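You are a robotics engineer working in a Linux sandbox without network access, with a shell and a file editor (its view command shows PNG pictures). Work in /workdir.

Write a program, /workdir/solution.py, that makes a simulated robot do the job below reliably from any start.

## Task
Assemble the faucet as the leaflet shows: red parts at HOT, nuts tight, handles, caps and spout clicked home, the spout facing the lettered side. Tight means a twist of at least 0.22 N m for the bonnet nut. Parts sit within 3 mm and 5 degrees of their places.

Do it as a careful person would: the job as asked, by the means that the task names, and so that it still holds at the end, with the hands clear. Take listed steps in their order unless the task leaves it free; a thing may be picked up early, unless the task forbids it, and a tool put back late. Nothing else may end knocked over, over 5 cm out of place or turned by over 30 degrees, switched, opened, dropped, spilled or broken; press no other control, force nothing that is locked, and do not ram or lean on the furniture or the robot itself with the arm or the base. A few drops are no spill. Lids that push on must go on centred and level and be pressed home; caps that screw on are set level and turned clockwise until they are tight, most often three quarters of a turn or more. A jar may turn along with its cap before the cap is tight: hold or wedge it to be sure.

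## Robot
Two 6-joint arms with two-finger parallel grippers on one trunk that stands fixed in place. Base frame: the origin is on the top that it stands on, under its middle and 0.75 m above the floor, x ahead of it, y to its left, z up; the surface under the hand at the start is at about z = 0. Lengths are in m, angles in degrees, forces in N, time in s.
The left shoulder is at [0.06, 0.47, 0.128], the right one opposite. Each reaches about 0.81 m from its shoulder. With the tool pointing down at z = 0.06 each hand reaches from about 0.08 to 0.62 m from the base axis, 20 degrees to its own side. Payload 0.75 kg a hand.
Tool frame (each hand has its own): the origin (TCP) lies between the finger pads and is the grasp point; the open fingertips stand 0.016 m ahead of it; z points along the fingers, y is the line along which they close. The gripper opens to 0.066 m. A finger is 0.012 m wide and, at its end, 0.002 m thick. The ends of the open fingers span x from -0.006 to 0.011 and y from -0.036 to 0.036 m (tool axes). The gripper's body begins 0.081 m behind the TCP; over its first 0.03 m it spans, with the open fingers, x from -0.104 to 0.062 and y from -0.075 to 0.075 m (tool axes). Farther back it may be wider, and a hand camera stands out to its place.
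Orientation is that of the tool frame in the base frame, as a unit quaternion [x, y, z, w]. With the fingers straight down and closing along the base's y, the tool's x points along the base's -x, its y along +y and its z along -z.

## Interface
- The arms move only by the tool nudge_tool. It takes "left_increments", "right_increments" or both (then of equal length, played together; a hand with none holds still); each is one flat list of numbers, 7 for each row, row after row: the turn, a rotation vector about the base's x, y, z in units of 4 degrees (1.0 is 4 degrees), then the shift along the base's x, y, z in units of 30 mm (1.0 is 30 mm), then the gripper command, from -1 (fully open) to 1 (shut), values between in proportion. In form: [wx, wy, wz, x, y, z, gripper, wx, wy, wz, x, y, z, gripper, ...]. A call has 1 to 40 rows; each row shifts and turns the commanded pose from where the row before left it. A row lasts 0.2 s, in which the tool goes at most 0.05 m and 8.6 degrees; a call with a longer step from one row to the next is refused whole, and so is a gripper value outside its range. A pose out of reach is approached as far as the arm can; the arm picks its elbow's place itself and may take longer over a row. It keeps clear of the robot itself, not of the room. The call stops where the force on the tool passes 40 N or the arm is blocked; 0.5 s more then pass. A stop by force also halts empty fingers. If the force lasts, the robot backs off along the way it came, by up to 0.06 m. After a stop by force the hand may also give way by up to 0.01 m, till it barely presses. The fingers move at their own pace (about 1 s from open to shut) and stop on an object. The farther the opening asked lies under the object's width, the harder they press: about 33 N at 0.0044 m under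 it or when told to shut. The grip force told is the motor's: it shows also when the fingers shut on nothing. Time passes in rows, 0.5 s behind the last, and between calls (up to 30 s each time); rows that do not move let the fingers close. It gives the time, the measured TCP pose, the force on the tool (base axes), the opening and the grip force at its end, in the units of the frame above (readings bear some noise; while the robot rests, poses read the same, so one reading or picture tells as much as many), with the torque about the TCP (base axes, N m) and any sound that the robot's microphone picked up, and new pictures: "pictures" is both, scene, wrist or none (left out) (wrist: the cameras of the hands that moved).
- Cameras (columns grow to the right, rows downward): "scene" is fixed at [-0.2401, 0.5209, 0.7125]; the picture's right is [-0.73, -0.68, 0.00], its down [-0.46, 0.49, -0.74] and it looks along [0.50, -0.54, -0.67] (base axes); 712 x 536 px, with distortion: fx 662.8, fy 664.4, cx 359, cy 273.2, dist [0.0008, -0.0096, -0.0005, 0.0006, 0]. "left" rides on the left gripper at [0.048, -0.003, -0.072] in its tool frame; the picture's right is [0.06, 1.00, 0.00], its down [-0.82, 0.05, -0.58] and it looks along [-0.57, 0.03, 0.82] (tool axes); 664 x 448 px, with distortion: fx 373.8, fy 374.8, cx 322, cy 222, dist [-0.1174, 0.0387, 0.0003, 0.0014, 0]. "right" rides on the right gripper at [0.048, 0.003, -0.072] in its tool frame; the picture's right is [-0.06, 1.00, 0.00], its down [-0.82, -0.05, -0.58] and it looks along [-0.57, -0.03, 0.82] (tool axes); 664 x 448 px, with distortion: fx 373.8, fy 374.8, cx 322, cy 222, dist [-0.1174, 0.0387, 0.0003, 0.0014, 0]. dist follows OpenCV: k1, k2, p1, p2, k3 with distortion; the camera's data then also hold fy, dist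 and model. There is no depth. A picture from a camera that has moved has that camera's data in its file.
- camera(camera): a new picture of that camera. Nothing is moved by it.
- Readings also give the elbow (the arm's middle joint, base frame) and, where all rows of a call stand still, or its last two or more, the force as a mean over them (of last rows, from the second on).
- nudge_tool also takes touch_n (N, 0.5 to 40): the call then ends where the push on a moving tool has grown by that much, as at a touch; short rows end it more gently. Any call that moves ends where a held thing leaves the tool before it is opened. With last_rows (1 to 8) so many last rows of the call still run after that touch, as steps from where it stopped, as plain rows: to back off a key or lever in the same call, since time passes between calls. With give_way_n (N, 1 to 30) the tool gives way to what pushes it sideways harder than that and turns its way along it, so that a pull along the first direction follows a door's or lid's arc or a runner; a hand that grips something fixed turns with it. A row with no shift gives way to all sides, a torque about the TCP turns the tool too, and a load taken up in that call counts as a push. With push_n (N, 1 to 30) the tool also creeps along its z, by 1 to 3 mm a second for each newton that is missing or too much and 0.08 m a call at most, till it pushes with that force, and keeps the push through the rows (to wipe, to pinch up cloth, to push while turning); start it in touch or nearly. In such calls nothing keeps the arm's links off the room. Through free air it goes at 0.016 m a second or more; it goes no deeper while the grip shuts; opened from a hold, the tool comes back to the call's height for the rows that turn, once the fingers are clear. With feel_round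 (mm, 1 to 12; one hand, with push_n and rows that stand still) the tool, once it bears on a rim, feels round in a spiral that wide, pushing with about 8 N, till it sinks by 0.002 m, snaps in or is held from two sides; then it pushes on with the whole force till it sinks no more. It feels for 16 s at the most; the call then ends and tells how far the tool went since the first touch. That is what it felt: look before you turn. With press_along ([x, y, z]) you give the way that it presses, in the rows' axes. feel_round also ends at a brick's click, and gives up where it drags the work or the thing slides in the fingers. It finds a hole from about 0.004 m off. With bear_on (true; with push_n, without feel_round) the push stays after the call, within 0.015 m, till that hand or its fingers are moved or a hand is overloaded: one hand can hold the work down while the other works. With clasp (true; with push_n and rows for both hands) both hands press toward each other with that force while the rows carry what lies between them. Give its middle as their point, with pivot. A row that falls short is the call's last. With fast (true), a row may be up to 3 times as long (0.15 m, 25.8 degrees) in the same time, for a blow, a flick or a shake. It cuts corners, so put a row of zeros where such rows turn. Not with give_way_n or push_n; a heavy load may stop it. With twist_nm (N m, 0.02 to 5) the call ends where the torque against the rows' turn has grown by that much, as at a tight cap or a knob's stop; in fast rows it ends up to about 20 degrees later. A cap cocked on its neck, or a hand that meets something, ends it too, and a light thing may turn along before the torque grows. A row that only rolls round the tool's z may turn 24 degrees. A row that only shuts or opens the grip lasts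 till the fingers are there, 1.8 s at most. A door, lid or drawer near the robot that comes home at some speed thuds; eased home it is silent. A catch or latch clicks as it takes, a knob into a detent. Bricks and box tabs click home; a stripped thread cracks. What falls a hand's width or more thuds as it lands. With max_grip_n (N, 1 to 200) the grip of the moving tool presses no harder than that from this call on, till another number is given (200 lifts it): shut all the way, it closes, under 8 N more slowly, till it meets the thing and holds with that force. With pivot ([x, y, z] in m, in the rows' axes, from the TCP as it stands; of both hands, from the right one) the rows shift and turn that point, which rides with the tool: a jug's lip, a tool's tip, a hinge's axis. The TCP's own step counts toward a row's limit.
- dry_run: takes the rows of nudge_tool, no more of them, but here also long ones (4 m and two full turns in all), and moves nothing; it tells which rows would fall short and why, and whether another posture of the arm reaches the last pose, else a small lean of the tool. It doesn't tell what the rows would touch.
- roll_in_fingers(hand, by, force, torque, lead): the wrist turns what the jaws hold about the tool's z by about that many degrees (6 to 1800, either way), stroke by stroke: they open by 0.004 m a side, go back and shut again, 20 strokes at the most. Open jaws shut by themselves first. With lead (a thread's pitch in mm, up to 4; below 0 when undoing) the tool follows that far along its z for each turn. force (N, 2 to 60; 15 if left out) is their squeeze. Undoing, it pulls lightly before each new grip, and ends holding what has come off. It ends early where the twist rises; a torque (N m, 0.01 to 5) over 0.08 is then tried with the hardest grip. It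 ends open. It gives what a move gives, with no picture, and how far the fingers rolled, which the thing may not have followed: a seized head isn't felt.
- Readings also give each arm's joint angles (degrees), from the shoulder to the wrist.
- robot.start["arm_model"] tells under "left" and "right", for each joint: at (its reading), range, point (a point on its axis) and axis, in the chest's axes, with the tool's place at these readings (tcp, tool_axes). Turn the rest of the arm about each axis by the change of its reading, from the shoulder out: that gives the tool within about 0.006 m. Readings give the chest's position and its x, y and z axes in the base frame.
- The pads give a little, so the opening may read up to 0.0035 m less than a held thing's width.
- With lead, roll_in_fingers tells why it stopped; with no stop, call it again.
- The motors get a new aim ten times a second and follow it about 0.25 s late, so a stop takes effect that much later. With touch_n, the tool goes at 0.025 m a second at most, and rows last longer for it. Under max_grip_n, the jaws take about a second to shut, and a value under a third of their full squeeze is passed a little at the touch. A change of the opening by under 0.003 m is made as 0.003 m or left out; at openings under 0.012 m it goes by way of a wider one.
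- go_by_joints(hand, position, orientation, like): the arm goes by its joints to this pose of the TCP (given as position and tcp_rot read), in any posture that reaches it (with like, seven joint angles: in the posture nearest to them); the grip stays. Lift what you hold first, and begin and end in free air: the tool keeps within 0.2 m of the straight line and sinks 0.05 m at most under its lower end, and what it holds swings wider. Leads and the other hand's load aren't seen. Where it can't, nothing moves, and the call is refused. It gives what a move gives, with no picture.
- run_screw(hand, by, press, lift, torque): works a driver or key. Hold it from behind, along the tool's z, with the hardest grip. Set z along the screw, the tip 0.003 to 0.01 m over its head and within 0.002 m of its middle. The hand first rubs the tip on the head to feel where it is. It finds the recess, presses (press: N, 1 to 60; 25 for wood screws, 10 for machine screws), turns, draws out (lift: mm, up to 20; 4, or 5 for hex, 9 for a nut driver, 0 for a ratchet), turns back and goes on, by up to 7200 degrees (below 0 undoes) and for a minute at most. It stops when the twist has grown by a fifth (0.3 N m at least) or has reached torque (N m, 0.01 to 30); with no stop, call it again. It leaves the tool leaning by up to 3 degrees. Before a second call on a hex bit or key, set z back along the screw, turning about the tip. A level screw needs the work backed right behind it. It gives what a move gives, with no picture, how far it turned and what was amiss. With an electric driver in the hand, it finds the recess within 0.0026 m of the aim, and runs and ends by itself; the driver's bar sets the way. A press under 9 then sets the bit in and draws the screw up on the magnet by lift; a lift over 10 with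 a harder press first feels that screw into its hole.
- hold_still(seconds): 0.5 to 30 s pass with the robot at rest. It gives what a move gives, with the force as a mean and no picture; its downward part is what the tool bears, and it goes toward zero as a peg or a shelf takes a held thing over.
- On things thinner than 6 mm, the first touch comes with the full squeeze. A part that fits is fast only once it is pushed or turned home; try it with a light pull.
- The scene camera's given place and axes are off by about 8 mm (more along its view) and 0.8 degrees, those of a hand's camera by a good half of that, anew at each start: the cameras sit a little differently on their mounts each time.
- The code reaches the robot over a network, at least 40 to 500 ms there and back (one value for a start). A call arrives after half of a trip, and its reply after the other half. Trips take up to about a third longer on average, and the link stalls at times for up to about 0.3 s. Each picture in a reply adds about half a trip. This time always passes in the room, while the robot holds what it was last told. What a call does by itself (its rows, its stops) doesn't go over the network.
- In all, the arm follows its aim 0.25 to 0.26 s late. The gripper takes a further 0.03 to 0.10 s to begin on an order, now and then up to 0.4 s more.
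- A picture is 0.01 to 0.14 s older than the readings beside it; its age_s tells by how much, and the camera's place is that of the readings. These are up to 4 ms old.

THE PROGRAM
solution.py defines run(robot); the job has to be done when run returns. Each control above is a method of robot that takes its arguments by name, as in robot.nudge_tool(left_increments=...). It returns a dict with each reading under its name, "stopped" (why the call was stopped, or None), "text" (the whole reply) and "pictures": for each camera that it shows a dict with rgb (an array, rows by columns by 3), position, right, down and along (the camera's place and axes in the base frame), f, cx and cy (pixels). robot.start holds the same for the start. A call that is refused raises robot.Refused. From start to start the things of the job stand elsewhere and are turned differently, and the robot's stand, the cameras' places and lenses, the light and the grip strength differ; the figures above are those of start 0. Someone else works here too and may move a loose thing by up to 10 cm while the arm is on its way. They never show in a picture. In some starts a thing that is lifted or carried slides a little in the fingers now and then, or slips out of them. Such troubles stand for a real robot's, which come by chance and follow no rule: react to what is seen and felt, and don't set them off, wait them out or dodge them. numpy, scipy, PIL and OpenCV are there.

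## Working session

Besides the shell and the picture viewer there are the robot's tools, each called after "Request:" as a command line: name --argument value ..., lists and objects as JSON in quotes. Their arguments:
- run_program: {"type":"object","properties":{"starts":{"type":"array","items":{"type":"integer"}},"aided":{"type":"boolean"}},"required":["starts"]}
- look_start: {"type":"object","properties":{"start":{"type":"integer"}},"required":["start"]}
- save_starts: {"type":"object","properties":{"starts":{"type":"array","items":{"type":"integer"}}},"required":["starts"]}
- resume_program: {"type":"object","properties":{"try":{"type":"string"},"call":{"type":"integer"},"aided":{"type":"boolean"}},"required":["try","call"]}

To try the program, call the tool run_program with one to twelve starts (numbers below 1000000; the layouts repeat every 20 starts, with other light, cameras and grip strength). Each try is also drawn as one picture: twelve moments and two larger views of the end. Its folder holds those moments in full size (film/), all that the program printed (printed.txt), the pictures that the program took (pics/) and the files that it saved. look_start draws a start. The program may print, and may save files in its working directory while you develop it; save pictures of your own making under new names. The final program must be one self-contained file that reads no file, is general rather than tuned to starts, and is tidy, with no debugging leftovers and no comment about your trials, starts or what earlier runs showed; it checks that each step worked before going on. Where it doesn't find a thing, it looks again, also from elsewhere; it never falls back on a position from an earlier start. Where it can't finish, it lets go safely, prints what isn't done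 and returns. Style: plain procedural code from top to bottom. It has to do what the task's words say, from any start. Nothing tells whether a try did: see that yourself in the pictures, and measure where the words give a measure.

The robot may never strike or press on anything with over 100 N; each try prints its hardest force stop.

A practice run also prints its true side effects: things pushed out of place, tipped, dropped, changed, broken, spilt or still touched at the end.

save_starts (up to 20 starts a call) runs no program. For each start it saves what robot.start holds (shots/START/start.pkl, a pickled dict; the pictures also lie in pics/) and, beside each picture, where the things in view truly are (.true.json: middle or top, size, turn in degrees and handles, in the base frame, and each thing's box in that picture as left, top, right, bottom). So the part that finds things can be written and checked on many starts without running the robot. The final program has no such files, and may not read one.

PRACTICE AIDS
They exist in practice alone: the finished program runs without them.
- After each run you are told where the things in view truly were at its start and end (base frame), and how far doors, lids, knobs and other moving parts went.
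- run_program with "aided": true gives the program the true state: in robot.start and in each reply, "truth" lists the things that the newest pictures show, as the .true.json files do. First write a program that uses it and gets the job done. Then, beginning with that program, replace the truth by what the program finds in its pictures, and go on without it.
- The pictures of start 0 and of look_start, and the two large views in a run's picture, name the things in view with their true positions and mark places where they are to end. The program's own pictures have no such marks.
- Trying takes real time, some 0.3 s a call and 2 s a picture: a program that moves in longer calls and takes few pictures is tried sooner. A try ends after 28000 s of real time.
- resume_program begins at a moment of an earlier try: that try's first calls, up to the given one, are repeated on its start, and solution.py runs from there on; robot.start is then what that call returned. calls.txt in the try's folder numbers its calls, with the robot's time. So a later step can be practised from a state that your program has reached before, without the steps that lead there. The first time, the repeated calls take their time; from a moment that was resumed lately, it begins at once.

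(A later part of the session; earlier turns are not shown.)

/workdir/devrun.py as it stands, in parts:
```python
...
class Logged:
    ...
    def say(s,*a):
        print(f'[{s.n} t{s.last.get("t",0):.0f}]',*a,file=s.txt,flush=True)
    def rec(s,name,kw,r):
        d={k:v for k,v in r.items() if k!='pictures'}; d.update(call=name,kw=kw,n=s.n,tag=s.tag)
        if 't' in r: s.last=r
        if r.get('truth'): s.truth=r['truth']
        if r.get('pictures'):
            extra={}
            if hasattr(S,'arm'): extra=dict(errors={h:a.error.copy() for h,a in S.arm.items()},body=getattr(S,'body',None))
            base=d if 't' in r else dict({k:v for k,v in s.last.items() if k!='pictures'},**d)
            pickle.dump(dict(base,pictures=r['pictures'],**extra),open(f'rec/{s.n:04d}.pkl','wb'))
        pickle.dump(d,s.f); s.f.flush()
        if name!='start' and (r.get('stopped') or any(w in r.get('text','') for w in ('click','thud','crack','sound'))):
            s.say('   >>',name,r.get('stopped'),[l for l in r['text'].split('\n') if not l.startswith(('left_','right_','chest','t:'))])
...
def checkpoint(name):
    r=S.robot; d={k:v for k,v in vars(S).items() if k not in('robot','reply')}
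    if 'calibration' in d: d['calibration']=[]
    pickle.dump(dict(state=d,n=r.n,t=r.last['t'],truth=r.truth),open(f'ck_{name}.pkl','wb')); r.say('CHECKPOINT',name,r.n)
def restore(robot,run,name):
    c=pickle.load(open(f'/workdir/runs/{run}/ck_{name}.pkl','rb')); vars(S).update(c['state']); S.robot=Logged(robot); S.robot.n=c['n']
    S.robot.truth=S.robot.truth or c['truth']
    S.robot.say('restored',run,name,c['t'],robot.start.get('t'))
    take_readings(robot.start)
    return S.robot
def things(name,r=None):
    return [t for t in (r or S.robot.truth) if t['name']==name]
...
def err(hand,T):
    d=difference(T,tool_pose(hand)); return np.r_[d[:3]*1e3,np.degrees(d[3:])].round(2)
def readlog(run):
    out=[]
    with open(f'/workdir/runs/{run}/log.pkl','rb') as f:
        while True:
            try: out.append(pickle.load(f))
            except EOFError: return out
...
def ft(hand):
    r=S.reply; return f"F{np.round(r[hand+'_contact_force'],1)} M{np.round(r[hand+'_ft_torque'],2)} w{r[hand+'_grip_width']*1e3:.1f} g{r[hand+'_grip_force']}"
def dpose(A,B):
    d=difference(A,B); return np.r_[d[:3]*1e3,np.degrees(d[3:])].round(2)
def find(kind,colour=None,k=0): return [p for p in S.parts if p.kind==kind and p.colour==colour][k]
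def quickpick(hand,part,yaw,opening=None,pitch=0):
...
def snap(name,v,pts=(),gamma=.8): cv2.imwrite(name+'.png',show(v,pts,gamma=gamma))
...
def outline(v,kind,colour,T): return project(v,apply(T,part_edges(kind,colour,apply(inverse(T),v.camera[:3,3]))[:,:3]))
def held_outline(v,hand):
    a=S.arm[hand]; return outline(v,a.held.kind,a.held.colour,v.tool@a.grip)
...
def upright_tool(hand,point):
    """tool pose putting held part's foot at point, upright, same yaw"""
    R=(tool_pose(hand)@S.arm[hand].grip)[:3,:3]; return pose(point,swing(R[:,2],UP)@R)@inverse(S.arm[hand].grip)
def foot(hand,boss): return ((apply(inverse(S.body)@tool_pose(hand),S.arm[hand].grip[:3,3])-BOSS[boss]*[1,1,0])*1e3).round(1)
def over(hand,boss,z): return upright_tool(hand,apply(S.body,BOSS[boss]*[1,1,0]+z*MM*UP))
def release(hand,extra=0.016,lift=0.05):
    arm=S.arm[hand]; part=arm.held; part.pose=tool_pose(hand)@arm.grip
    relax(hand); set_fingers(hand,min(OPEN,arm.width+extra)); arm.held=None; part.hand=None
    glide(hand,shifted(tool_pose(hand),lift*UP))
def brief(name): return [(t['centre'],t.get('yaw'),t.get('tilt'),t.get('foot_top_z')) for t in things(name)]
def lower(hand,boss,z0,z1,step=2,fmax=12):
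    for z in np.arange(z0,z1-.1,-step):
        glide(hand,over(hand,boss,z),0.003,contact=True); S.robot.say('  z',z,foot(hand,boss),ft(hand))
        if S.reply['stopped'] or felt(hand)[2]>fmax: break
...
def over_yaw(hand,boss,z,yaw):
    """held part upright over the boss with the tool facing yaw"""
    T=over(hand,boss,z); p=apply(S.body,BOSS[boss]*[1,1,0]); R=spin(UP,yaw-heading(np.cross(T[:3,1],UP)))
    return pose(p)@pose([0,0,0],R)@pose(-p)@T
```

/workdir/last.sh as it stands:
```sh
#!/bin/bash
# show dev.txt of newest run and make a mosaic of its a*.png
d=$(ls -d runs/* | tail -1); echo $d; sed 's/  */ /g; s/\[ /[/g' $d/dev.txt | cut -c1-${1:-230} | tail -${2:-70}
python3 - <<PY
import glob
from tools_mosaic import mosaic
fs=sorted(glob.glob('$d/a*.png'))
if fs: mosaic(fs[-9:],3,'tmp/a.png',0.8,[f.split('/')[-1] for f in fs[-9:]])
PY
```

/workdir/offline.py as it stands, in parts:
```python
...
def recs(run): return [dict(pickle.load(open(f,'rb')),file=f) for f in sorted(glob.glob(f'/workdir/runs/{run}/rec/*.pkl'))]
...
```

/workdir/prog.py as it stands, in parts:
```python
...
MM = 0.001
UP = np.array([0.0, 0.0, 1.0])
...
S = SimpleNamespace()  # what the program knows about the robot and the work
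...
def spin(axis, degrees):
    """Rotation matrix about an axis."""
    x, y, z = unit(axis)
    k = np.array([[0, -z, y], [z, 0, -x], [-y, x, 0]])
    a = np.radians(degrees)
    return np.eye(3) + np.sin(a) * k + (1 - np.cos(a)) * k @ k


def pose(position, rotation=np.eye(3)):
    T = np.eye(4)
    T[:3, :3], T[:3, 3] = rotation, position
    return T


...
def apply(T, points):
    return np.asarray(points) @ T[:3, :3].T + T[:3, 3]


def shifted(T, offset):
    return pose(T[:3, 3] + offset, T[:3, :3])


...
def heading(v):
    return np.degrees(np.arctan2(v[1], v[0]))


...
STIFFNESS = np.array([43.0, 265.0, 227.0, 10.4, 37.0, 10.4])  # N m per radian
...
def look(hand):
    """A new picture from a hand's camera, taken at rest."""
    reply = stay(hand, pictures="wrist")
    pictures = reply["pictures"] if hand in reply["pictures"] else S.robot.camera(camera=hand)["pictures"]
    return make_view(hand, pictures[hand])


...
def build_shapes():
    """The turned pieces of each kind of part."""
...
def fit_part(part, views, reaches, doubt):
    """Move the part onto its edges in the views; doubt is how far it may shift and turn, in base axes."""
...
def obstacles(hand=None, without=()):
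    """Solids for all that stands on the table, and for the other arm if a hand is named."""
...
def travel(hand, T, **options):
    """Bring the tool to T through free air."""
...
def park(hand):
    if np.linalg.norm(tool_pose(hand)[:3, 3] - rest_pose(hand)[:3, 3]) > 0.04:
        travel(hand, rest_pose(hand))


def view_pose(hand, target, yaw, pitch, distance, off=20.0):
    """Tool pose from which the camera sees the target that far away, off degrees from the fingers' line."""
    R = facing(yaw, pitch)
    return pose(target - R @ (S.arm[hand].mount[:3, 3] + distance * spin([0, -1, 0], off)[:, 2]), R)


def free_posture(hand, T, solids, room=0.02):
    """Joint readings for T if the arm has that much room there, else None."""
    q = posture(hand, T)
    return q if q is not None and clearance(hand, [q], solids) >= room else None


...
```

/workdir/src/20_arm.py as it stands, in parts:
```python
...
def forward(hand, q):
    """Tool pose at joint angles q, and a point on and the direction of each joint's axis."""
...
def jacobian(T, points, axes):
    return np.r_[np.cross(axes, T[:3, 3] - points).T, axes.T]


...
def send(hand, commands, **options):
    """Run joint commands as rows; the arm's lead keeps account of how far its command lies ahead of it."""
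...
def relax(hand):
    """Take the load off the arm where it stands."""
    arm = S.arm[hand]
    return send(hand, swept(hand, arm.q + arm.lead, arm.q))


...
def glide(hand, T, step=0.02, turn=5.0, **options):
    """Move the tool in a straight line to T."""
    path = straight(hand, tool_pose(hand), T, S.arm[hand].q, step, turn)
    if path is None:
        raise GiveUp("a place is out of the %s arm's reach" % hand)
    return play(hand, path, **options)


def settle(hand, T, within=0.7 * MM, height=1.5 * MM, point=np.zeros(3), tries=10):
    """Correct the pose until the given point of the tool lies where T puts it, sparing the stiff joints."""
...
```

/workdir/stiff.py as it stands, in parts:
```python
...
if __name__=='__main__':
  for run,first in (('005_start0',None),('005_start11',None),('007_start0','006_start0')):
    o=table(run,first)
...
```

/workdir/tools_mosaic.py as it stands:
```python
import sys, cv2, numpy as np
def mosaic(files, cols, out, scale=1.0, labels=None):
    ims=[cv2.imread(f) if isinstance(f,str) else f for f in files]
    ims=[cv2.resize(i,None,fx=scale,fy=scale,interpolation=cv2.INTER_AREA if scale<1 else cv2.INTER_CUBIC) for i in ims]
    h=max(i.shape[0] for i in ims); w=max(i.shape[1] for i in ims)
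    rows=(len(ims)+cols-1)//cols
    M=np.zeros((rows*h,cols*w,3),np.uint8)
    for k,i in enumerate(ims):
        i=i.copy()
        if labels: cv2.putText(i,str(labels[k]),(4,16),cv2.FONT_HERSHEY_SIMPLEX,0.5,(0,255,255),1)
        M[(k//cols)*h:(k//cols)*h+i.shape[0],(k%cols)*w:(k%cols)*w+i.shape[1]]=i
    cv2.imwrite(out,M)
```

Request:
resume_program --try "017_start0" --call 223 --aided true

```text
start 0: the program ran to its end; ended at 478 s after 36 calls; force stops 2, the hardest at 46 N; side effects: none; picture: runs/018_start0/film.png
truly, at the start (base frame, m): faucet body middle [0.26, -0.02, 0.04], turned -90.0 degrees; hot valve middle [0.354, 0.219, 0.035], turned -68.0 degrees; bell cover middle [0.415, 0.171, 0.026], turned -165.0 degrees; cold valve middle [0.185, 0.178, 0.035], turned 103.0 degrees; bell cover middle [0.158, 0.317, 0.024], turned -9.0 degrees; spout sleeve middle [0.206, -0.391, 0.02], turned -83.0 degrees; bonnet nut middle [0.279, 0.159, 0.016], turned 32.0 degrees; cross handle middle [0.268, -0.214, 0.021], turned 102.0 degrees; hot index cap middle [0.174, -0.305, 0.015], turned -168.0 degrees; bonnet nut middle [0.285, 0.235, 0.016], turned -23.0 degrees; cross handle middle [0.319, -0.381, 0.021], turned -112.0 degrees; cold index cap middle [0.15, -0.238, 0.007], turned 45.0 degrees; gooseneck spout middle [0.388, -0.277, 0.104], turned 1.0 degrees; faucet valve board middle [0.295, 0.27, 0.004], turned -90.0 degrees; faucet leaflet middle [0.565, -0.023, 0.133], turned -90.0 degrees; faucet trim board middle [0.298, -0.304, 0.015], turned -89.0 degrees
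truly, at the end (base frame, m): faucet body middle [0.26, -0.02, 0.04], turned -90.0 degrees; bell cover middle [0.261, 0.081, 0.074], turned -94.0 degrees; cold valve middle [0.185, 0.178, 0.035], turned 103.0 degrees; bell cover middle [0.158, 0.317, 0.024], turned -9.0 degrees; spout sleeve middle [0.206, -0.391, 0.02], turned -83.0 degrees; bonnet nut middle [0.279, 0.159, 0.016], turned 32.0 degrees; cross handle middle [0.26, 0.082, 0.109], turned 88.0 degrees; hot index cap middle [0.174, -0.305, 0.015], turned -168.0 degrees; cross handle middle [0.319, -0.381, 0.021], turned -112.0 degrees; cold index cap middle [0.15, -0.238, 0.007], turned 45.0 degrees; gooseneck spout middle [0.388, -0.277, 0.104], turned 1.0 degrees; faucet valve board middle [0.295, 0.27, 0.004], turned -90.0 degrees; faucet trim board middle [0.298, -0.304, 0.015], turned -89.0 degrees; faucet leaflet middle [0.565, -0.023, 0.133], turned -90.0 degrees; salt mill middle [0.64, -0.55, 0.09], turned -90.0 degrees
```

```bash
cd /workdir && ./last.sh 300; cat > tmp/t.py <<'EOF'
from devrun import *
import glob
for run in ('017_start0',sorted(glob.glob('runs/*'))[-1][5:]):
    print({k for d in readlog(run) for k in d if not k.startswith(('left_','right_'))})
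EOF
python3 - < tmp/t.py
```

```text
runs/018_start0
[223 t436] restored 017_start0 handleon 435.6 435.6
[236 t453] False [-1. 0.47 4.08 0.1 0.12 -0.14] F[-0.1 -0.7 1.6] M[0.08 0.02 -0.01] w2.9 g0.0
[237 t454] CHECKPOINT above 237
[238 t455] >> nudge_tool stopped in row 3 (left hand): the force on the tool changed by as much as was asked; the commanded pose now lies on the row's line, as far along as the tool got ["left joints allow a turn about the tool's z of: [170.0, -170.0]", "stopped in row 3 (left hand): the force on th
[238 t455] [-0.13 -0.02 -0.2 -0.29 -0.15 -0.04] F[0.1 -0.5 2. ] M[-0.05 -0.06 -0.04] w2.9 g0.2
[240 t457] 4 [-1.94 3.23 -0.2 0.7 0.5 -0.07] F[-0.1 0.5 7.7] M[-0.11 -0.08 0. ] w3.0 g0.0
[242 t459] 8 [-1.9 3.15 -0.31 0.73 0.51 -0.07] F[0.6 -0.1 13.4] M[-0.15 -0.04 0.04] w3.0 g0.0
[244 t462] 12 [-1.5 2.83 -0.37 0.61 0.42 -0.07] F[2.3 -3.2 21. ] M[0.03 0.06 -0.01] w3.0 g0.1
[246 t464] 16 [-1.66 2.79 -0.38 0.65 0.35 -0.05] F[1.6 -2.6 25.4] M[-0.01 0.11 0.02] w3.0 g0.0
[248 t466] 20 [-1.66 2.79 -0.38 0.65 0.35 -0.05] F[2.9 -4.1 27.2] M[-0.1 0.01 0. ] w3.0 g0.0
[250 t468] 24 [-1.66 2.79 -0.46 0.66 0.36 -0.05] F[4. -7.4 34.9] M[-0.01 0.08 -0.01] w3.0 g0.0
[251 t469] >> nudge_tool stopped in row 2 (left hand): the force on the tool passed its limit at 40 N (the readings are from after the stop); the commanded pose is now the measured one ["left joints allow a turn about the tool's z of: [170.0, -170.0]", 'stops so far: 1, the hardest at 40 N', 'stoppe
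[252 t470] 28 [-1.39 3.18 0.12 0.59 0.32 0.05] F[0.3 0.4 0.3] M[-0.08 -0.03 0.02] w3.0 g0.0
[253 t472] >> nudge_tool stopped in row 2 (left hand): the force on the tool passed its limit at 46 N (the readings are from after the stop); the commanded pose is now the measured one ["left joints allow a turn about the tool's z of: [170.0, -170.0]", 'stops so far: 2, the hardest at 46 N', 'stoppe
[254 t473] 32 [-1.38 3.28 0.09 0.35 0.18 0.05] F[-0.7 1. -0.2] M[-0.09 -0.06 -0.01] w3.0 g0.1
[255 t473] [([0.26, 0.082, 0.109], 88.0, 0, [0.096, 0.123])]
[256 t474] [-1.28 3.49 0.18 0.36 0.18 0.06] F[-0.3 1.2 -0.1] M[-0.05 -0.06 0.02] w2.9 g0.1
[259 t478] [([0.26, 0.082, 0.109], 88.0, 0, [0.096, 0.123])]
[259 t478] CHECKPOINT pressed 259
{'call', "right joints allow a turn about the tool's z of", 'text', 'n', 'stopped', 'chest position', 'truth', 'kw', 'tag', 'arm_model', 't', 'chest axes'}
{'call', 'stopped in row 3 (left hand)', "right joints allow a turn about the tool's z of", 'text', 'n', 'stopped', 'chest position', 'truth', 'kw', 'tag', 'stopped in row 2 (left hand)', 'heard', 'arm_model', "left joints allow a turn about the tool's z of", 't', 'chest axes', 'stops so far'}
```

```bash
cd /workdir && cat > tmp/t.py <<'EOF'
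from devrun import *
import glob
for run in ('018_start0',):
    for d in readlog(run):
        if 'heard' in d: print(d['n'],repr(d['heard']))
for run in ('013_start0','007_start0','008_start0'):
    for d in readlog(run):
        if 'heard' in d: print(run,d['n'],repr(d['heard']))
EOF
python3 - < tmp/t.py
```

```text
243 'snap'
```

```bash
cd /workdir
sed -i "s/any(w in r.get('text','') for w in ('click','thud','crack','sound'))/r.get('heard')/; s/s.say('   >>',name,r.get('stopped'),\[l for l.*$/s.say('   >>',name,str(r.get('stopped'))[:90],r.get('heard'))/" devrun.py && grep -n ">>" devrun.py
cat >> devrun.py <<'EOF'
def press_ramp(hand,forces,report):
    arm=S.arm[hand]; base=arm.q+arm.lead
    for f in forces:
        torque=jacobian(*forward(hand,arm.q+arm.error[:6]))[:3].T@(-f*UP)
        c=base+torque/STIFFNESS
        send(hand,[c]*3); S.robot.say('  f',f,report(),ft(hand))
        if S.reply.get('heard') or S.reply['stopped']: break
def stage(hand,xy,yaw):
    arm=S.arm[hand]; T=upright_tool(hand,np.array([*xy,0.0])); p=np.array([*xy,0.0])
    T=pose(p)@pose([0,0,0],spin(UP,yaw-heading(np.cross(T[:3,1],UP))))@pose(-p)@T
    travel(hand,shifted(T,0.06*UP)); glide(hand,shifted(T,0.008*UP))
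    glide(hand,shifted(T,-0.008*UP),0.003,touch_n=4); S.robot.say('down',err(hand,T),ft(hand)); release(hand)
EOF
cat > solution.py <<'EOF'
import sys; sys.path.insert(0,'/workdir')
from devrun import *
def run(robot):
    r=restore(robot,'018_start0','pressed'); S.shapes=build_shapes(); say=r.say
    park('left'); hand='right'; part=find('cap','red')
    quickpick(hand,part,90,0.04); v=look(hand); snap('a1',v,[held_outline(v,hand)])
    stage(hand,(0.375,0.0),80); v=look(hand); say(brief('hot index cap')); park(hand)
    hand='left'; arm=S.arm[hand]; quickpick(hand,part,-80,0.04); v=look(hand); snap('a2',v,[held_outline(v,hand)])
    travel(hand,over_yaw(hand,'hot',145,-60)); glide(hand,over(hand,'hot',128),0.008); say(settle(hand,over(hand,'hot',126),0.5*MM,1.5*MM,arm.grip[:3,3]),foot(hand,'hot'))
    v=look(hand); snap('a3',v,[held_outline(v,hand)]); say(brief('hot index cap')); checkpoint('cap')
    lower(hand,'hot',124,114,2,4)
    v=look(hand); snap('a4',v,[held_outline(v,hand)]); say(brief('hot index cap'))
    press_ramp(hand,(3,6,9,12,15,18,21,24),lambda:foot(hand,'hot'))
    v=look(hand); snap('a5',v,[held_outline(v,hand)]); say(brief('hot index cap'))
    release(hand); v=look(hand); snap('a6',v); say(brief('hot index cap')); park(hand)
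    hand='right'; arm=S.arm[hand]; part=find('sleeve'); quickpick(hand,part,120,None,0); v=look(hand); snap('a7',v,[held_outline(v,hand)])
    travel(hand,over_yaw(hand,'middle',110,30)); glide(hand,over(hand,'middle',88),0.008); say(settle(hand,over(hand,'middle',85),0.5*MM,1.5*MM,arm.grip[:3,3]),foot(hand,'middle'))
    v=look(hand); snap('a8',v,[held_outline(v,hand)]); checkpoint('sleeve')
    lower(hand,'middle',82,52,3,8); relax(hand); say(foot(hand,'middle')); release(hand); v=look(hand); snap('a9',v); say(brief('spout sleeve')); checkpoint('sleeveon')
EOF
```

```text
26:            s.say('   >>',name,str(r.get('stopped'))[:90],r.get('heard'))
```

Request:
resume_program --try "018_start0" --call 259 --aided true

```text
start 0: the program ran to its end; ended at 618 s after 112 calls; force stops 2, the hardest at 46 N; side effects: none; picture: runs/019_start0/film.png
truly, at the start (base frame, m): faucet body middle [0.26, -0.02, 0.04], turned -90.0 degrees; hot valve middle [0.354, 0.219, 0.035], turned -68.0 degrees; bell cover middle [0.415, 0.171, 0.026], turned -165.0 degrees; cold valve middle [0.185, 0.178, 0.035], turned 103.0 degrees; bell cover middle [0.158, 0.317, 0.024], turned -9.0 degrees; spout sleeve middle [0.206, -0.391, 0.02], turned -83.0 degrees; bonnet nut middle [0.279, 0.159, 0.016], turned 32.0 degrees; cross handle middle [0.268, -0.214, 0.021], turned 102.0 degrees; hot index cap middle [0.174, -0.305, 0.015], turned -168.0 degrees; bonnet nut middle [0.285, 0.235, 0.016], turned -23.0 degrees; cross handle middle [0.319, -0.381, 0.021], turned -112.0 degrees; cold index cap middle [0.15, -0.238, 0.007], turned 45.0 degrees; gooseneck spout middle [0.388, -0.277, 0.104], turned 1.0 degrees; faucet valve board middle [0.295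, 0.27, 0.004], turned -90.0 degrees; faucet leaflet middle [0.565, -0.023, 0.133], turned -90.0 degrees; faucet trim board middle [0.298, -0.304, 0.015], turned -89.0 degrees
truly, at the end (base frame, m): faucet body middle [0.26, -0.02, 0.04], turned -90.0 degrees; hot valve middle [0.26, 0.081, 0.083], turned -68.0 degrees; bell cover middle [0.261, 0.081, 0.074], turned -94.0 degrees; cold valve middle [0.185, 0.178, 0.035], turned 103.0 degrees; bell cover middle [0.158, 0.317, 0.024], turned -9.0 degrees; spout sleeve middle [0.206, -0.391, 0.02], turned -83.0 degrees; bonnet nut middle [0.279, 0.159, 0.016], turned 32.0 degrees; cross handle middle [0.26, 0.082, 0.109], turned 88.0 degrees; hot index cap middle [0.26, 0.082, 0.125], turned -162.0 degrees; cross handle middle [0.319, -0.381, 0.021], turned -112.0 degrees; cold index cap middle [0.15, -0.238, 0.007], turned 45.0 degrees; gooseneck spout middle [0.388, -0.277, 0.104], turned 1.0 degrees; faucet leaflet middle [0.565, -0.023, 0.133], turned -90.0 degrees; faucet valve board middle [0.295, 0.27, 0.004], turned -90.0 degrees; faucet trim board middle [0.298, -0.304, 0.015], turned -89.0 degrees
```

```bash
cd /workdir && ./last.sh 200
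```

```text
runs/019_start0
[259 t478] restored 018_start0 pressed 478.3 478.3
[262 t486] pick cap 0.91 [-1.38 0.07 -0.07 0. 0. 0.09]
[268 t492] at 2 [-0.01 -0.69 -0.83 -0.27 0.24 -0.38] F[-1.2 1.2 -2.5] M[0.09 -0.06 0.01] w40.3 g0.0
[269 t494] shut [0.45 -0.41 -0.15 -0.15 0.24 -0.38] F[0.8 0.3 -0.8] M[0.01 -0.05 0.02] w19.6 g33.1
[271 t496] held 1.0 [-0.59 -0.04 0.03 -0.04 -0.41 -0. ] F[-0.2 1.1 -2.8] M[0.01 -0.02 -0.02] w19.6 g33.5
[275 t504] >> nudge_tool stopped in row 3 (right hand): the force on the tool changed by as much as was asked; the None
[275 t504] down [-0.11 0.3 0.38 -0.36 0.23 -0.21] F[2.1 4. 2.6] M[0.02 0. -0.03] w19.6 g33.1
[279 t508] [([0.368, 0.0, 0.007], -177.0, 0, [0.0, 0.014])]
[282 t517] pick cap 0.77 [-0.86 2.98 -0.04 0. -0. 0. ]
[289 t524] at 1 [-0.36 0.28 0.33 -0.11 -0.05 -0.01] F[-1.6 1.6 -0.3] M[-0.02 -0.04 0.03] w40.0 g0.2
[290 t526] shut [-0.07 0.63 0.1 -0.03 -0.08 -0. ] F[-0.2 1.1 0.1] M[-0.09 0.04 0.02] w19.7 g33.1
[292 t528] held 0.8 [0.21 0. 0.23 -0.02 -0.25 -0. ] F[-0.9 -0.1 -1.8] M[-0.04 -0.05 -0.02] w19.7 g33.3
[298 t535] True [-0.2 -0.1 126.7]
[299 t536] [([0.261, 0.081, 0.133], -158.0, 0, [0.126, 0.14])]
[299 t536] CHECKPOINT cap 299
[300 t537] z 124.0 [-1. 0.8 123.8] F[-0.1 1.8 0.1] M[-0.08 -0.04 -0.01] w19.7 g32.7
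[301 t538] z 122.0 [-0.1 0.6 121.2] F[-0.6 0.3 1.7] M[0.1 0.05 0.02] w19.7 g32.8
[302 t539] z 120.0 [-0.5 0.7 120. ] F[0.4 0. 0.9] M[-0.04 -0.05 0.01] w19.7 g32.8
[303 t540] z 118.0 [-0.3 0.6 119.7] F[0.4 -0.3 1.8] M[0.08 0.06 0.01] w19.7 g33.0
[304 t541] >> nudge_tool None snap
[304 t541] z 116.0 [-0.5 0.8 118.6] F[1. -2.7 14.6] M[0.02 0.1 0.05] w19.7 g33.3
[305 t542] [([0.26, 0.082, 0.125], -158.0, 0, [0.118, 0.132])]
[306 t543] f 3 [-0.4 0.8 118.5] F[1.7 -2.1 16.8] M[0.1 0.13 0.02] w19.7 g33.3
[307 t544] f 6 [-0.5 0.9 118.5] F[2.6 -5.4 19.9] M[0.11 0.11 0.04] w19.7 g33.1
[308 t545] f 9 [-0.4 0.9 118.5] F[3.4 -6. 20.9] M[0.04 0.13 0.07] w19.7 g33.1
[309 t547] f 12 [-0.5 0.9 118.3] F[3.1 -5.8 23.6] M[0.05 0.01 0. ] w19.6 g33.6
[310 t548] f 15 [-0.5 1.1 117.4] F[5.1 -8.1 23.5] M[0. 0.07 0.04] w19.7 g32.7
[311 t549] f 18 [-0.9 1.3 116.3] F[5. -8.9 28.2] M[-0.01 0.08 0.03] w19.7 g32.9
[312 t550] f 21 [-0.9 1.3 116.2] F[5.2 -8.8 32.3] M[-0.03 0.03 0.04] w19.6 g33.0
[313 t552] f 24 [-0.9 1.4 116.1] F[5.8 -10.7 34.6] M[-0.04 0.05 0. ] w19.6 g33.3
[314 t552] [([0.26, 0.082, 0.125], -162.0, 0, [0.118, 0.132])]
[318 t557] [([0.26, 0.082, 0.125], -162.0, 0, [0.118, 0.132])]
[321 t566] pick sleeve 0.5 [-2.68 -0.62 -0. -0.02 -0.01 -0.49]
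[343 t585] at 10 [-2.96 -0.95 31.06 -0.09 0.72 0.39] F[-0.1 -0.7 0.9] M[-0.02 -0.02 -0.02] w62.6 g0.1
[344 t587] shut [-2.85 -0.76 30.82 -0.17 0.88 0.4 ] F[-1.8 -0.9 0.5] M[0.04 -0.02 0.02] w0.0 g19.5
[346 t589] held 0.21 [-1.66 -0.17 0.11 -0.93 -7.21 -0.69] F[0.4 -0.5 -3.1] M[0.03 -0.06 0.01] w0.0 g19.5
[354 t599] True [0.2 0.2 86.5]
[355 t600] CHECKPOINT sleeve 355
[356 t601] z 82.0 [-0.8 2. 85.4] F[2.7 5.3 1.5] M[-0.05 0.02 0.01] w0.0 g19.6
[357 t603] z 79.0 [0.5 1.2 80.2] F[2.2 3.9 1.1] M[-0.08 0.05 0.04] w0.0 g19.3
[358 t604] z 76.0 [1.3 0.8 77. ] F[0.1 3. 1.3] M[-0.09 0.05 -0.01] w0.0 g18.7
[359 t605] z 73.0 [-0.1 0.9 73.5] F[1.9 2.9 2.2] M[-0.08 0.04 0.02] w0.0 g19.5
[360 t606] z 70.0 [0.3 0.3 70.1] F[0.4 2.3 0.5] M[-0.04 0.04 0. ] w0.0 g19.2
[361 t607] z 67.0 [-0.2 -0.3 69.7] F[-1.1 -2.8 -1.3] M[0.05 -0.08 -0.04] w0.0 g19.5
[362 t608] z 64.0 [0.2 0.7 67.5] F[0.1 1.9 1.6] M[-0.08 0.01 0. ] w0.0 g19.8
[363 t609] z 61.0 [0.1 0.3 61.6] F[1.6 3. 1.2] M[-0.08 0.02 -0.01] w0.0 g19.0
[364 t610] z 58.0 [0.1 0.4 61.5] F[-2.1 -3.5 -0.5] M[0.09 -0.02 -0.01] w0.0 g19.5
[365 t612] z 55.0 [0.2 0.6 57.3] F[1.1 2.3 1.5] M[-0.04 0.03 0.01] w0.0 g19.3
[366 t613] z 52.0 [0.3 1. 56. ] F[-0.5 -2.4 -0.1] M[0.03 -0.05 0. ] w0.0 g19.6
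[367 t614] [0.1 0.6 56.2]
[371 t618] [([0.206, -0.391, 0.02], -83.0, 0, [0.008, 0.032])]
[371 t618] CHECKPOINT sleeveon 371
```

View /workdir/tmp/a.png

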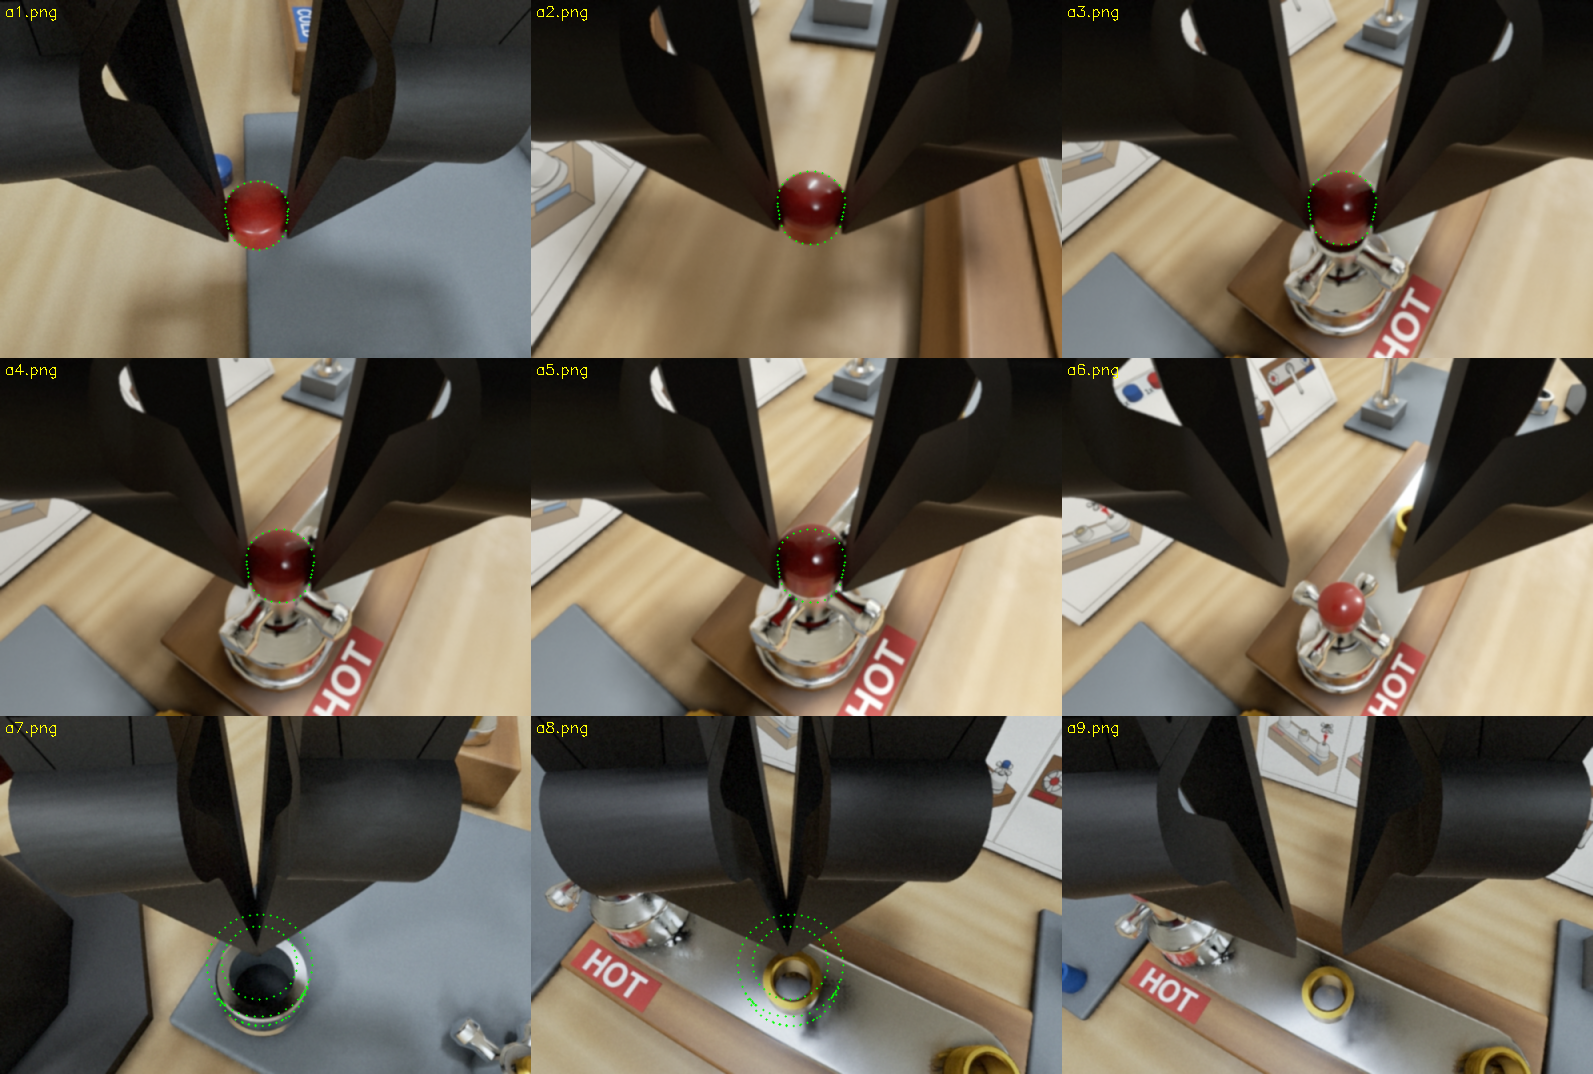

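```bash
cd /workdir
cat > solution.py <<'EOF'
import sys; sys.path.insert(0,'/workdir')
from devrun import *
def run(robot):
    r=restore(robot,'019_start0','sleeveon'); S.shapes=build_shapes(); say=r.say
    hand='right'; arm=S.arm[hand]; part=find('sleeve'); part.pose=pose(part.centre-0.012*UP)
    quickpick(hand,part,28,None,-15); v=look(hand); snap('a1',v,[held_outline(v,hand)])
    travel(hand,over_yaw(hand,'middle',110,-30)); glide(hand,over(hand,'middle',88),0.008); say(settle(hand,over(hand,'middle',85),0.5*MM,1.5*MM,arm.grip[:3,3]),foot(hand,'middle'))
    v=look(hand); snap('a2',v,[held_outline(v,hand)]); checkpoint('sleeve')
    lower(hand,'middle',82,52,3,8); relax(hand); say(foot(hand,'middle')); release(hand); v=look(hand); snap('a3',v); say(brief('spout sleeve')); checkpoint('sleeveon')
    part=find('spout'); say(part.pose[:3,3],heading(part.pose[:3,0]),things('gooseneck spout'))
    k=4
    for yaw,pitch,d in ((20,30,0.26),(-30,35,0.24),(90,25,0.24),(0,0,0.2)):
        T=view_pose(hand,apply(part.pose,[0.04,0,0.11]),yaw,pitch,d)
        if free_posture(hand,T,obstacles(hand),0.01) is None: say('no',yaw); continue
        travel(hand,T); v=look(hand); T0=part.pose; s=fit_part(part,[v],(20,14,9,5,3,3),[.005,.005,.002,.05,.05,.1]); say(s,dpose(T0,part.pose)); snap(f'a{k}',v,[outline(v,'spout',None,part.pose)]); k+=1
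    checkpoint('spoutseen')
EOF
```

```text
(no output)
```

Request:
resume_program --try "019_start0" --call 371 --aided true

```text
start 0: the program ran to its end; ended at 681 s after 40 calls; force stops 0; side effects: none; picture: runs/020_start0/film.png
truly, at the start (base frame, m): faucet body middle [0.26, -0.02, 0.04], turned -90.0 degrees; hot valve middle [0.354, 0.219, 0.035], turned -68.0 degrees; bell cover middle [0.415, 0.171, 0.026], turned -165.0 degrees; cold valve middle [0.185, 0.178, 0.035], turned 103.0 degrees; bell cover middle [0.158, 0.317, 0.024], turned -9.0 degrees; spout sleeve middle [0.206, -0.391, 0.02], turned -83.0 degrees; bonnet nut middle [0.279, 0.159, 0.016], turned 32.0 degrees; cross handle middle [0.268, -0.214, 0.021], turned 102.0 degrees; hot index cap middle [0.174, -0.305, 0.015], turned -168.0 degrees; bonnet nut middle [0.285, 0.235, 0.016], turned -23.0 degrees; cross handle middle [0.319, -0.381, 0.021], turned -112.0 degrees; cold index cap middle [0.15, -0.238, 0.007], turned 45.0 degrees; gooseneck spout middle [0.388, -0.277, 0.104], turned 1.0 degrees; faucet valve board middle [0.295, 0.27, 0.004], turned -90.0 degrees; faucet leaflet middle [0.565, -0.023, 0.133], turned -90.0 degrees; faucet trim board middle [0.298, -0.304, 0.015], turned -89.0 degrees
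truly, at the end (base frame, m): faucet body middle [0.26, -0.02, 0.04], turned -90.0 degrees; bell cover middle [0.261, 0.081, 0.074], turned -94.0 degrees; cold valve middle [0.185, 0.178, 0.035], turned 103.0 degrees; bell cover middle [0.158, 0.317, 0.024], turned -9.0 degrees; spout sleeve middle [0.26, -0.02, 0.068], turned -141.0 degrees; bonnet nut middle [0.279, 0.159, 0.016], turned 32.0 degrees; cross handle middle [0.26, 0.082, 0.109], turned 88.0 degrees; hot index cap middle [0.26, 0.082, 0.125], turned -162.0 degrees; cross handle middle [0.319, -0.381, 0.021], turned -112.0 degrees; cold index cap middle [0.15, -0.238, 0.007], turned 45.0 degrees; gooseneck spout middle [0.388, -0.277, 0.104], turned 1.0 degrees; faucet trim board middle [0.298, -0.304, 0.015], turned -89.0 degrees; faucet valve board middle [0.295, 0.27, 0.004], turned -90.0 degrees; faucet leaflet middle [0.565, -0.023, 0.133], turned -90.0 degrees; salt mill middle [0.64, -0.55, 0.09], turned -90.0 degrees
```

```bash
cd /workdir && ./last.sh 400
```

```text
runs/020_start0
[371 t618] restored 019_start0 sleeveon 618.1 618.1
[373 t623] pick sleeve 0.81 [-2.48 -0.65 -0.03 -0.01 -0.01 0.02]
[375 t626] at 0 [0.02 -0.26 0.52 -0.19 -0.04 0.24] F[0.3 0.8 0.9] M[-0.02 0.06 -0.03] w62.5 g0.0
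[376 t628] shut [-0.86 -0.15 -0.53 -0.33 0.16 0.41] F[2.8 1.7 6.7] M[-0.08 -0.02 0.03] w40.9 g32.4
[378 t630] held 0.62 [0.61 -0.02 0.39 -0.07 1.02 -0.12] F[-0.2 0.8 -2.6] M[0.01 -0.09 0. ] w40.9 g32.9
[388 t642] True [0.5 0.1 85.8]
[389 t643] CHECKPOINT sleeve 389
[390 t644] z 82.0 [-0.5 -0.6 83.3] F[2.9 4.6 0.3] M[-0.08 0.05 -0.01] w40.9 g33.1
[391 t646] z 79.0 [-0.7 -0.9 81.7] F[1.7 3.7 0.1] M[-0.05 0.03 0.02] w40.9 g32.1
[392 t646] z 76.0 [-0.7 -0.5 79.9] F[0.5 2. 1.9] M[-0.07 0. 0.03] w40.9 g32.9
[393 t648] z 73.0 [-0.2 0. 76.4] F[1.3 4.2 0.9] M[-0.02 0.06 -0.02] w40.9 g33.4
[394 t649] z 70.0 [0.2 1. 75.7] F[0.1 -1.4 1. ] M[-0.11 0.07 0.01] w40.9 g32.7
[395 t651] z 67.0 [-0.5 0.1 72.2] F[1.2 3.3 2. ] M[0.03 -0.02 0.03] w40.9 g33.4
[396 t652] z 64.0 [0.4 0.4 70.3] F[-2.2 -0.5 1.3] M[-0.07 0.05 0.03] w40.9 g32.9
[397 t654] z 61.0 [-0.3 0.1 66.5] F[1. 3.4 2.7] M[0. 0. 0.] w40.9 g32.3
[398 t656] z 58.0 [0.6 0.5 63.4] F[-0.9 0.1 0.2] M[-0.04 -0.02 0.04] w40.9 g33.3
[399 t657] z 55.0 [0. 1.1 61.4] F[1.2 0.5 0.1] M[-0.05 0.06 0. ] w40.9 g32.9
[400 t659] z 52.0 [-0. 0.2 58.1] F[2. 3.9 2.6] M[-0.03 0.05 0. ] w40.9 g33.3
[401 t659] [-0.1 0.1 58. ]
[405 t664] [([0.26, -0.02, 0.068], -141.0, 0, [0.056, 0.08])]
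[405 t664] CHECKPOINT sleeveon 405
[405 t664] [0.39 -0.23 0.01] -89.28966284048052 [{'name': 'gooseneck spout', 'centre': [0.388, -0.277, 0.104], 'size': [0.036, 0.129, 0.19], 'yaw': 1.0, 'tilt': 3, 'foot_top_z': [0.005, 0.202]}]
[405 t664] no 20
[407 t667] 0.49175270015348765 [6.5 -1.09 -0.81 3.7 3.08 -4.81]
[409 t675] 0.36050394166905975 [-2.35 9.65 0.47 0.21 0.88 -3.37]
[411 t681] 0.29630966433163347 [1.08 -1.23 3.78 -1.31 -0.51 -1.72]
[411 t681] CHECKPOINT spoutseen 411
```

View /workdir/tmp/a.png

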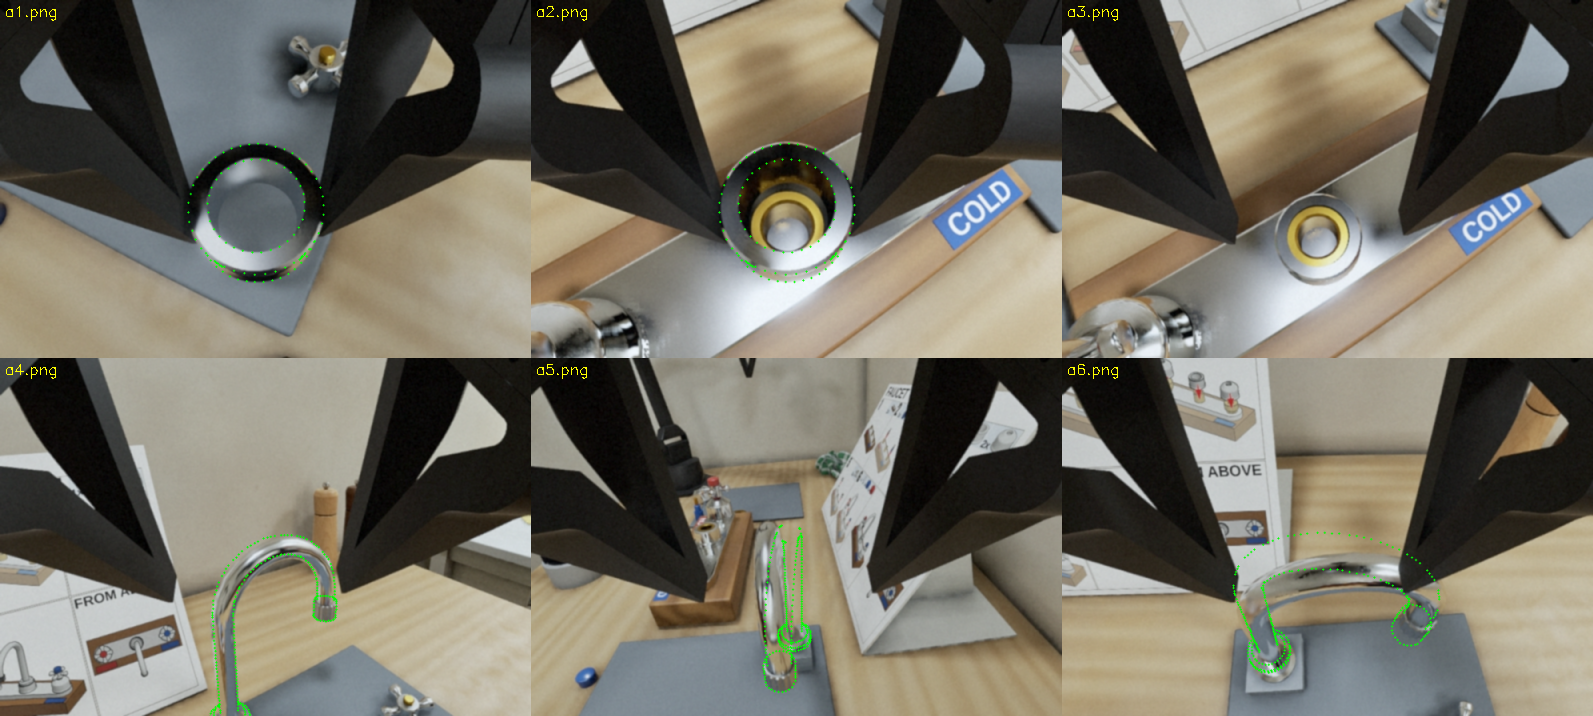

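```bash
cd /workdir && cat fitshape.py | head -80; cat > tmp/t.py <<'EOF'
from offline import *
for run in ('006_start0','006_start6'):
    print(run,[(d['n'],d['tag']) for d in recs(run)])
EOF
python3 - < tmp/t.py
```

```text
from offline import *
import prog
def refit(kind,G,iters=6,reaches=(5,4,3,3,2,2),pri=0.6):
    pieces=[[list(v) for v in pr] for m,pr in SHAPES[kind]]; 
    if kind=='handle': pieces.append([list(v) for v in prog.KNOB])
    holes=[list(h) for h in HOLES.get(kind,[])]
    allv=[v for p in pieces for v in p]+holes; off=np.cumsum([0]+[len(p) for p in pieces]); x0=np.array([v[:2] for v in allv],float).ravel(); n=len(x0)
    x=x0.copy(); kh0=prog.KNOB_HEIGHT
    for it in range(iters):
        N=n+1+6*len(G); H=np.zeros((N,N)); g=np.zeros(N); H[:n,:n]+=np.eye(n)/pri**2; g[:n]+=(x-x0)/pri**2; H[n,n]+=1
        H[1,1]+=1e4; g[1]+=1e4*x[1]
        if holes: 
            for j,h in enumerate(holes):
                k=2*(off[-1]+j)+1; top=2*(off[1]-1)+1 if h[1] else 1
                e=np.zeros(N); e[k]=1; e[top]=-1; H+=1e3*np.outer(e,e); g+=1e3*e*(x[k]-x[top])
        sc=[]
        for pi,p in enumerate(G):
            sc.append(fit_part(p,p.views,(reaches[it],),[.01,.01,.01]+([.05,.05,.2] if kind=='spout' else [.005,.005,.2])))
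            o=n+1+6*pi; H[o:o+6,o:o+6]+=np.diag(np.array([.01,.01,.01,.005,.005,.2])**-2)
            for v in p.views:
                m=match_part(v,p,reaches[it]); pts=apply(p.pose,m.points); r,d,w=misfit(v,m,pts,0.8)
                J=np.zeros((len(r),N)); J[:,o:o+6]=np.c_[d,np.cross(pts-p.pose[:3,3],d)]
                for i,q in enumerate(m.points):
                    done=False
                    for j,h in enumerate(holes):
                        if abs(np.hypot(*q[:2])/MM-h[0])+abs(q[2]/MM-h[1])<1e-3:
                            dl=d[i]@p.pose[:3,:3]*MM; k=2*(off[-1]+j); J[i,k]=dl@unit(q*[1,1,0]); J[i,k+1]=dl[2]; done=True
                    if done: continue
                    for pj,pc in enumerate(S.shapes[kind][:6 if kind!='spout' else 2]):
                        l=apply(pc.back,q); rz=np.array([np.hypot(*l[:2]),l[2]]); dl=d[i]@(p.pose@pc.pose)[:3,:3]*MM; jj=np.array([dl@unit(l*[1,1,0]),dl[2]])
                        for s in range(len(pc.rz)-1):
                            a,b=pc.rz[s],pc.rz[s+1]; u=np.clip((rz-a)@(b-a)/((b-a)@(b-a)+1e-15),0,1)
                            if np.linalg.norm(a+u*(b-a)-rz)<1e-6 and not done:
                                k=2*(off[min(pj,len(pieces)-1)]+s); J[i,k:k+2]+=(1-u)*jj; J[i,k+2:k+4]+=u*jj; done=True
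                                if kind=='handle' and pj>=2: J[i,n]=d[i]@p.pose[:3,2]*MM
                H+=0.3*J.T*w@J; g+=0.3*J.T*w@r
        st=-np.linalg.solve(H,g); x+=st[:n]
        for pi,p in enumerate(G): p.pose=nudged(p.pose,st[n+1+6*pi:n+7+6*pi])
        for k,v in enumerate(allv): v[0],v[1]=round(float(x[2*k]),2),round(float(x[2*k+1]),2)
        for p in pieces:
            for a,b in zip(p,p[1:]): b[1]=max(b[1],a[1])
        SHAPES[kind]=[(m,[tuple(v) for v in pr]) for (m,_),pr in zip(SHAPES[kind],pieces)]
        if kind=='handle': prog.KNOB=[tuple(v) for v in pieces[-1]]; prog.KNOB_HEIGHT+=st[n]
        if holes: HOLES[kind]=[(h[0],h[1] if h[1]>1 else 0) for h in holes]
        for h in holes: h[1]=h[1] if h[1]>1 else 0
        S.shapes=build_shapes()
    print(kind,np.round(sc,2),SHAPES[kind],HOLES.get(kind),(prog.KNOB,prog.KNOB_HEIGHT) if kind=='handle' else '','z',[round(p.pose[2,3]*1e3,1) for p in G])
006_start0 [(0, ''), (3, ''), (5, ''), (7, ''), (9, ''), (11, ''), (13, ''), (15, ''), (17, ''), (19, ''), (21, ''), (23, ''), (25, ''), (27, ''), (29, ''), (32, 'hot valve'), (34, 'hot valve'), (36, 'hot valve'), (39, 'bell cover'), (41, 'bell cover'), (43, 'bell cover'), (45, 'cold valve'), (47, 'cold valve'), (49, 'cold valve'), (51, 'bell cover'), (54, 'bell cover'), (56, 'bell cover'), (59, 'bonnet nut'), (61, 'bonnet nut'), (63, 'bonnet nut'), (66, 'spout sleeve'), (68, 'spout sleeve'), (71, 'spout sleeve'), (74, 'cross handle'), (76, 'cross handle'), (78, 'cross handle'), (80, 'hot index cap'), (83, 'hot index cap'), (86, 'hot index cap'), (88, 'cross handle'), (90, 'cross handle'), (92, 'cross handle'), (94, 'gooseneck spout'), (96, 'gooseneck spout'), (98, 'gooseneck spout'), (101, 'gooseneck spout'), (104, 'gooseneck spout'), (106, 'gooseneck spout')]
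006_start6 [(0, ''), (3, ''), (5, ''), (7, ''), (9, ''), (11, ''), (13, ''), (15, ''), (17, ''), (19, ''), (21, ''), (23, ''), (25, ''), (27, ''), (29, ''), (32, 'hot valve'), (35, 'hot valve'), (37, 'hot valve'), (39, 'bell cover'), (42, 'bell cover'), (44, 'bell cover'), (46, 'cold valve'), (49, 'cold valve'), (52, 'cold valve'), (55, 'bell cover'), (57, 'bell cover'), (59, 'bell cover'), (61, 'bonnet nut'), (63, 'bonnet nut'), (65, 'bonnet nut'), (67, 'bonnet nut'), (69, 'bonnet nut'), (71, 'bonnet nut'), (74, 'spout sleeve'), (77, 'spout sleeve'), (80, 'spout sleeve'), (82, 'cross handle'), (84, 'cross handle'), (86, 'cross handle'), (89, 'cross handle'), (91, 'cross handle'), (93, 'cross handle'), (95, 'cold index cap'), (97, 'cold index cap'), (99, 'cold index cap'), (101, 'gooseneck spout'), (103, 'gooseneck spout'), (105, 'gooseneck spout'), (107, 'gooseneck spout'), (110, 'gooseneck spout'), (112, 'gooseneck spout')]
```

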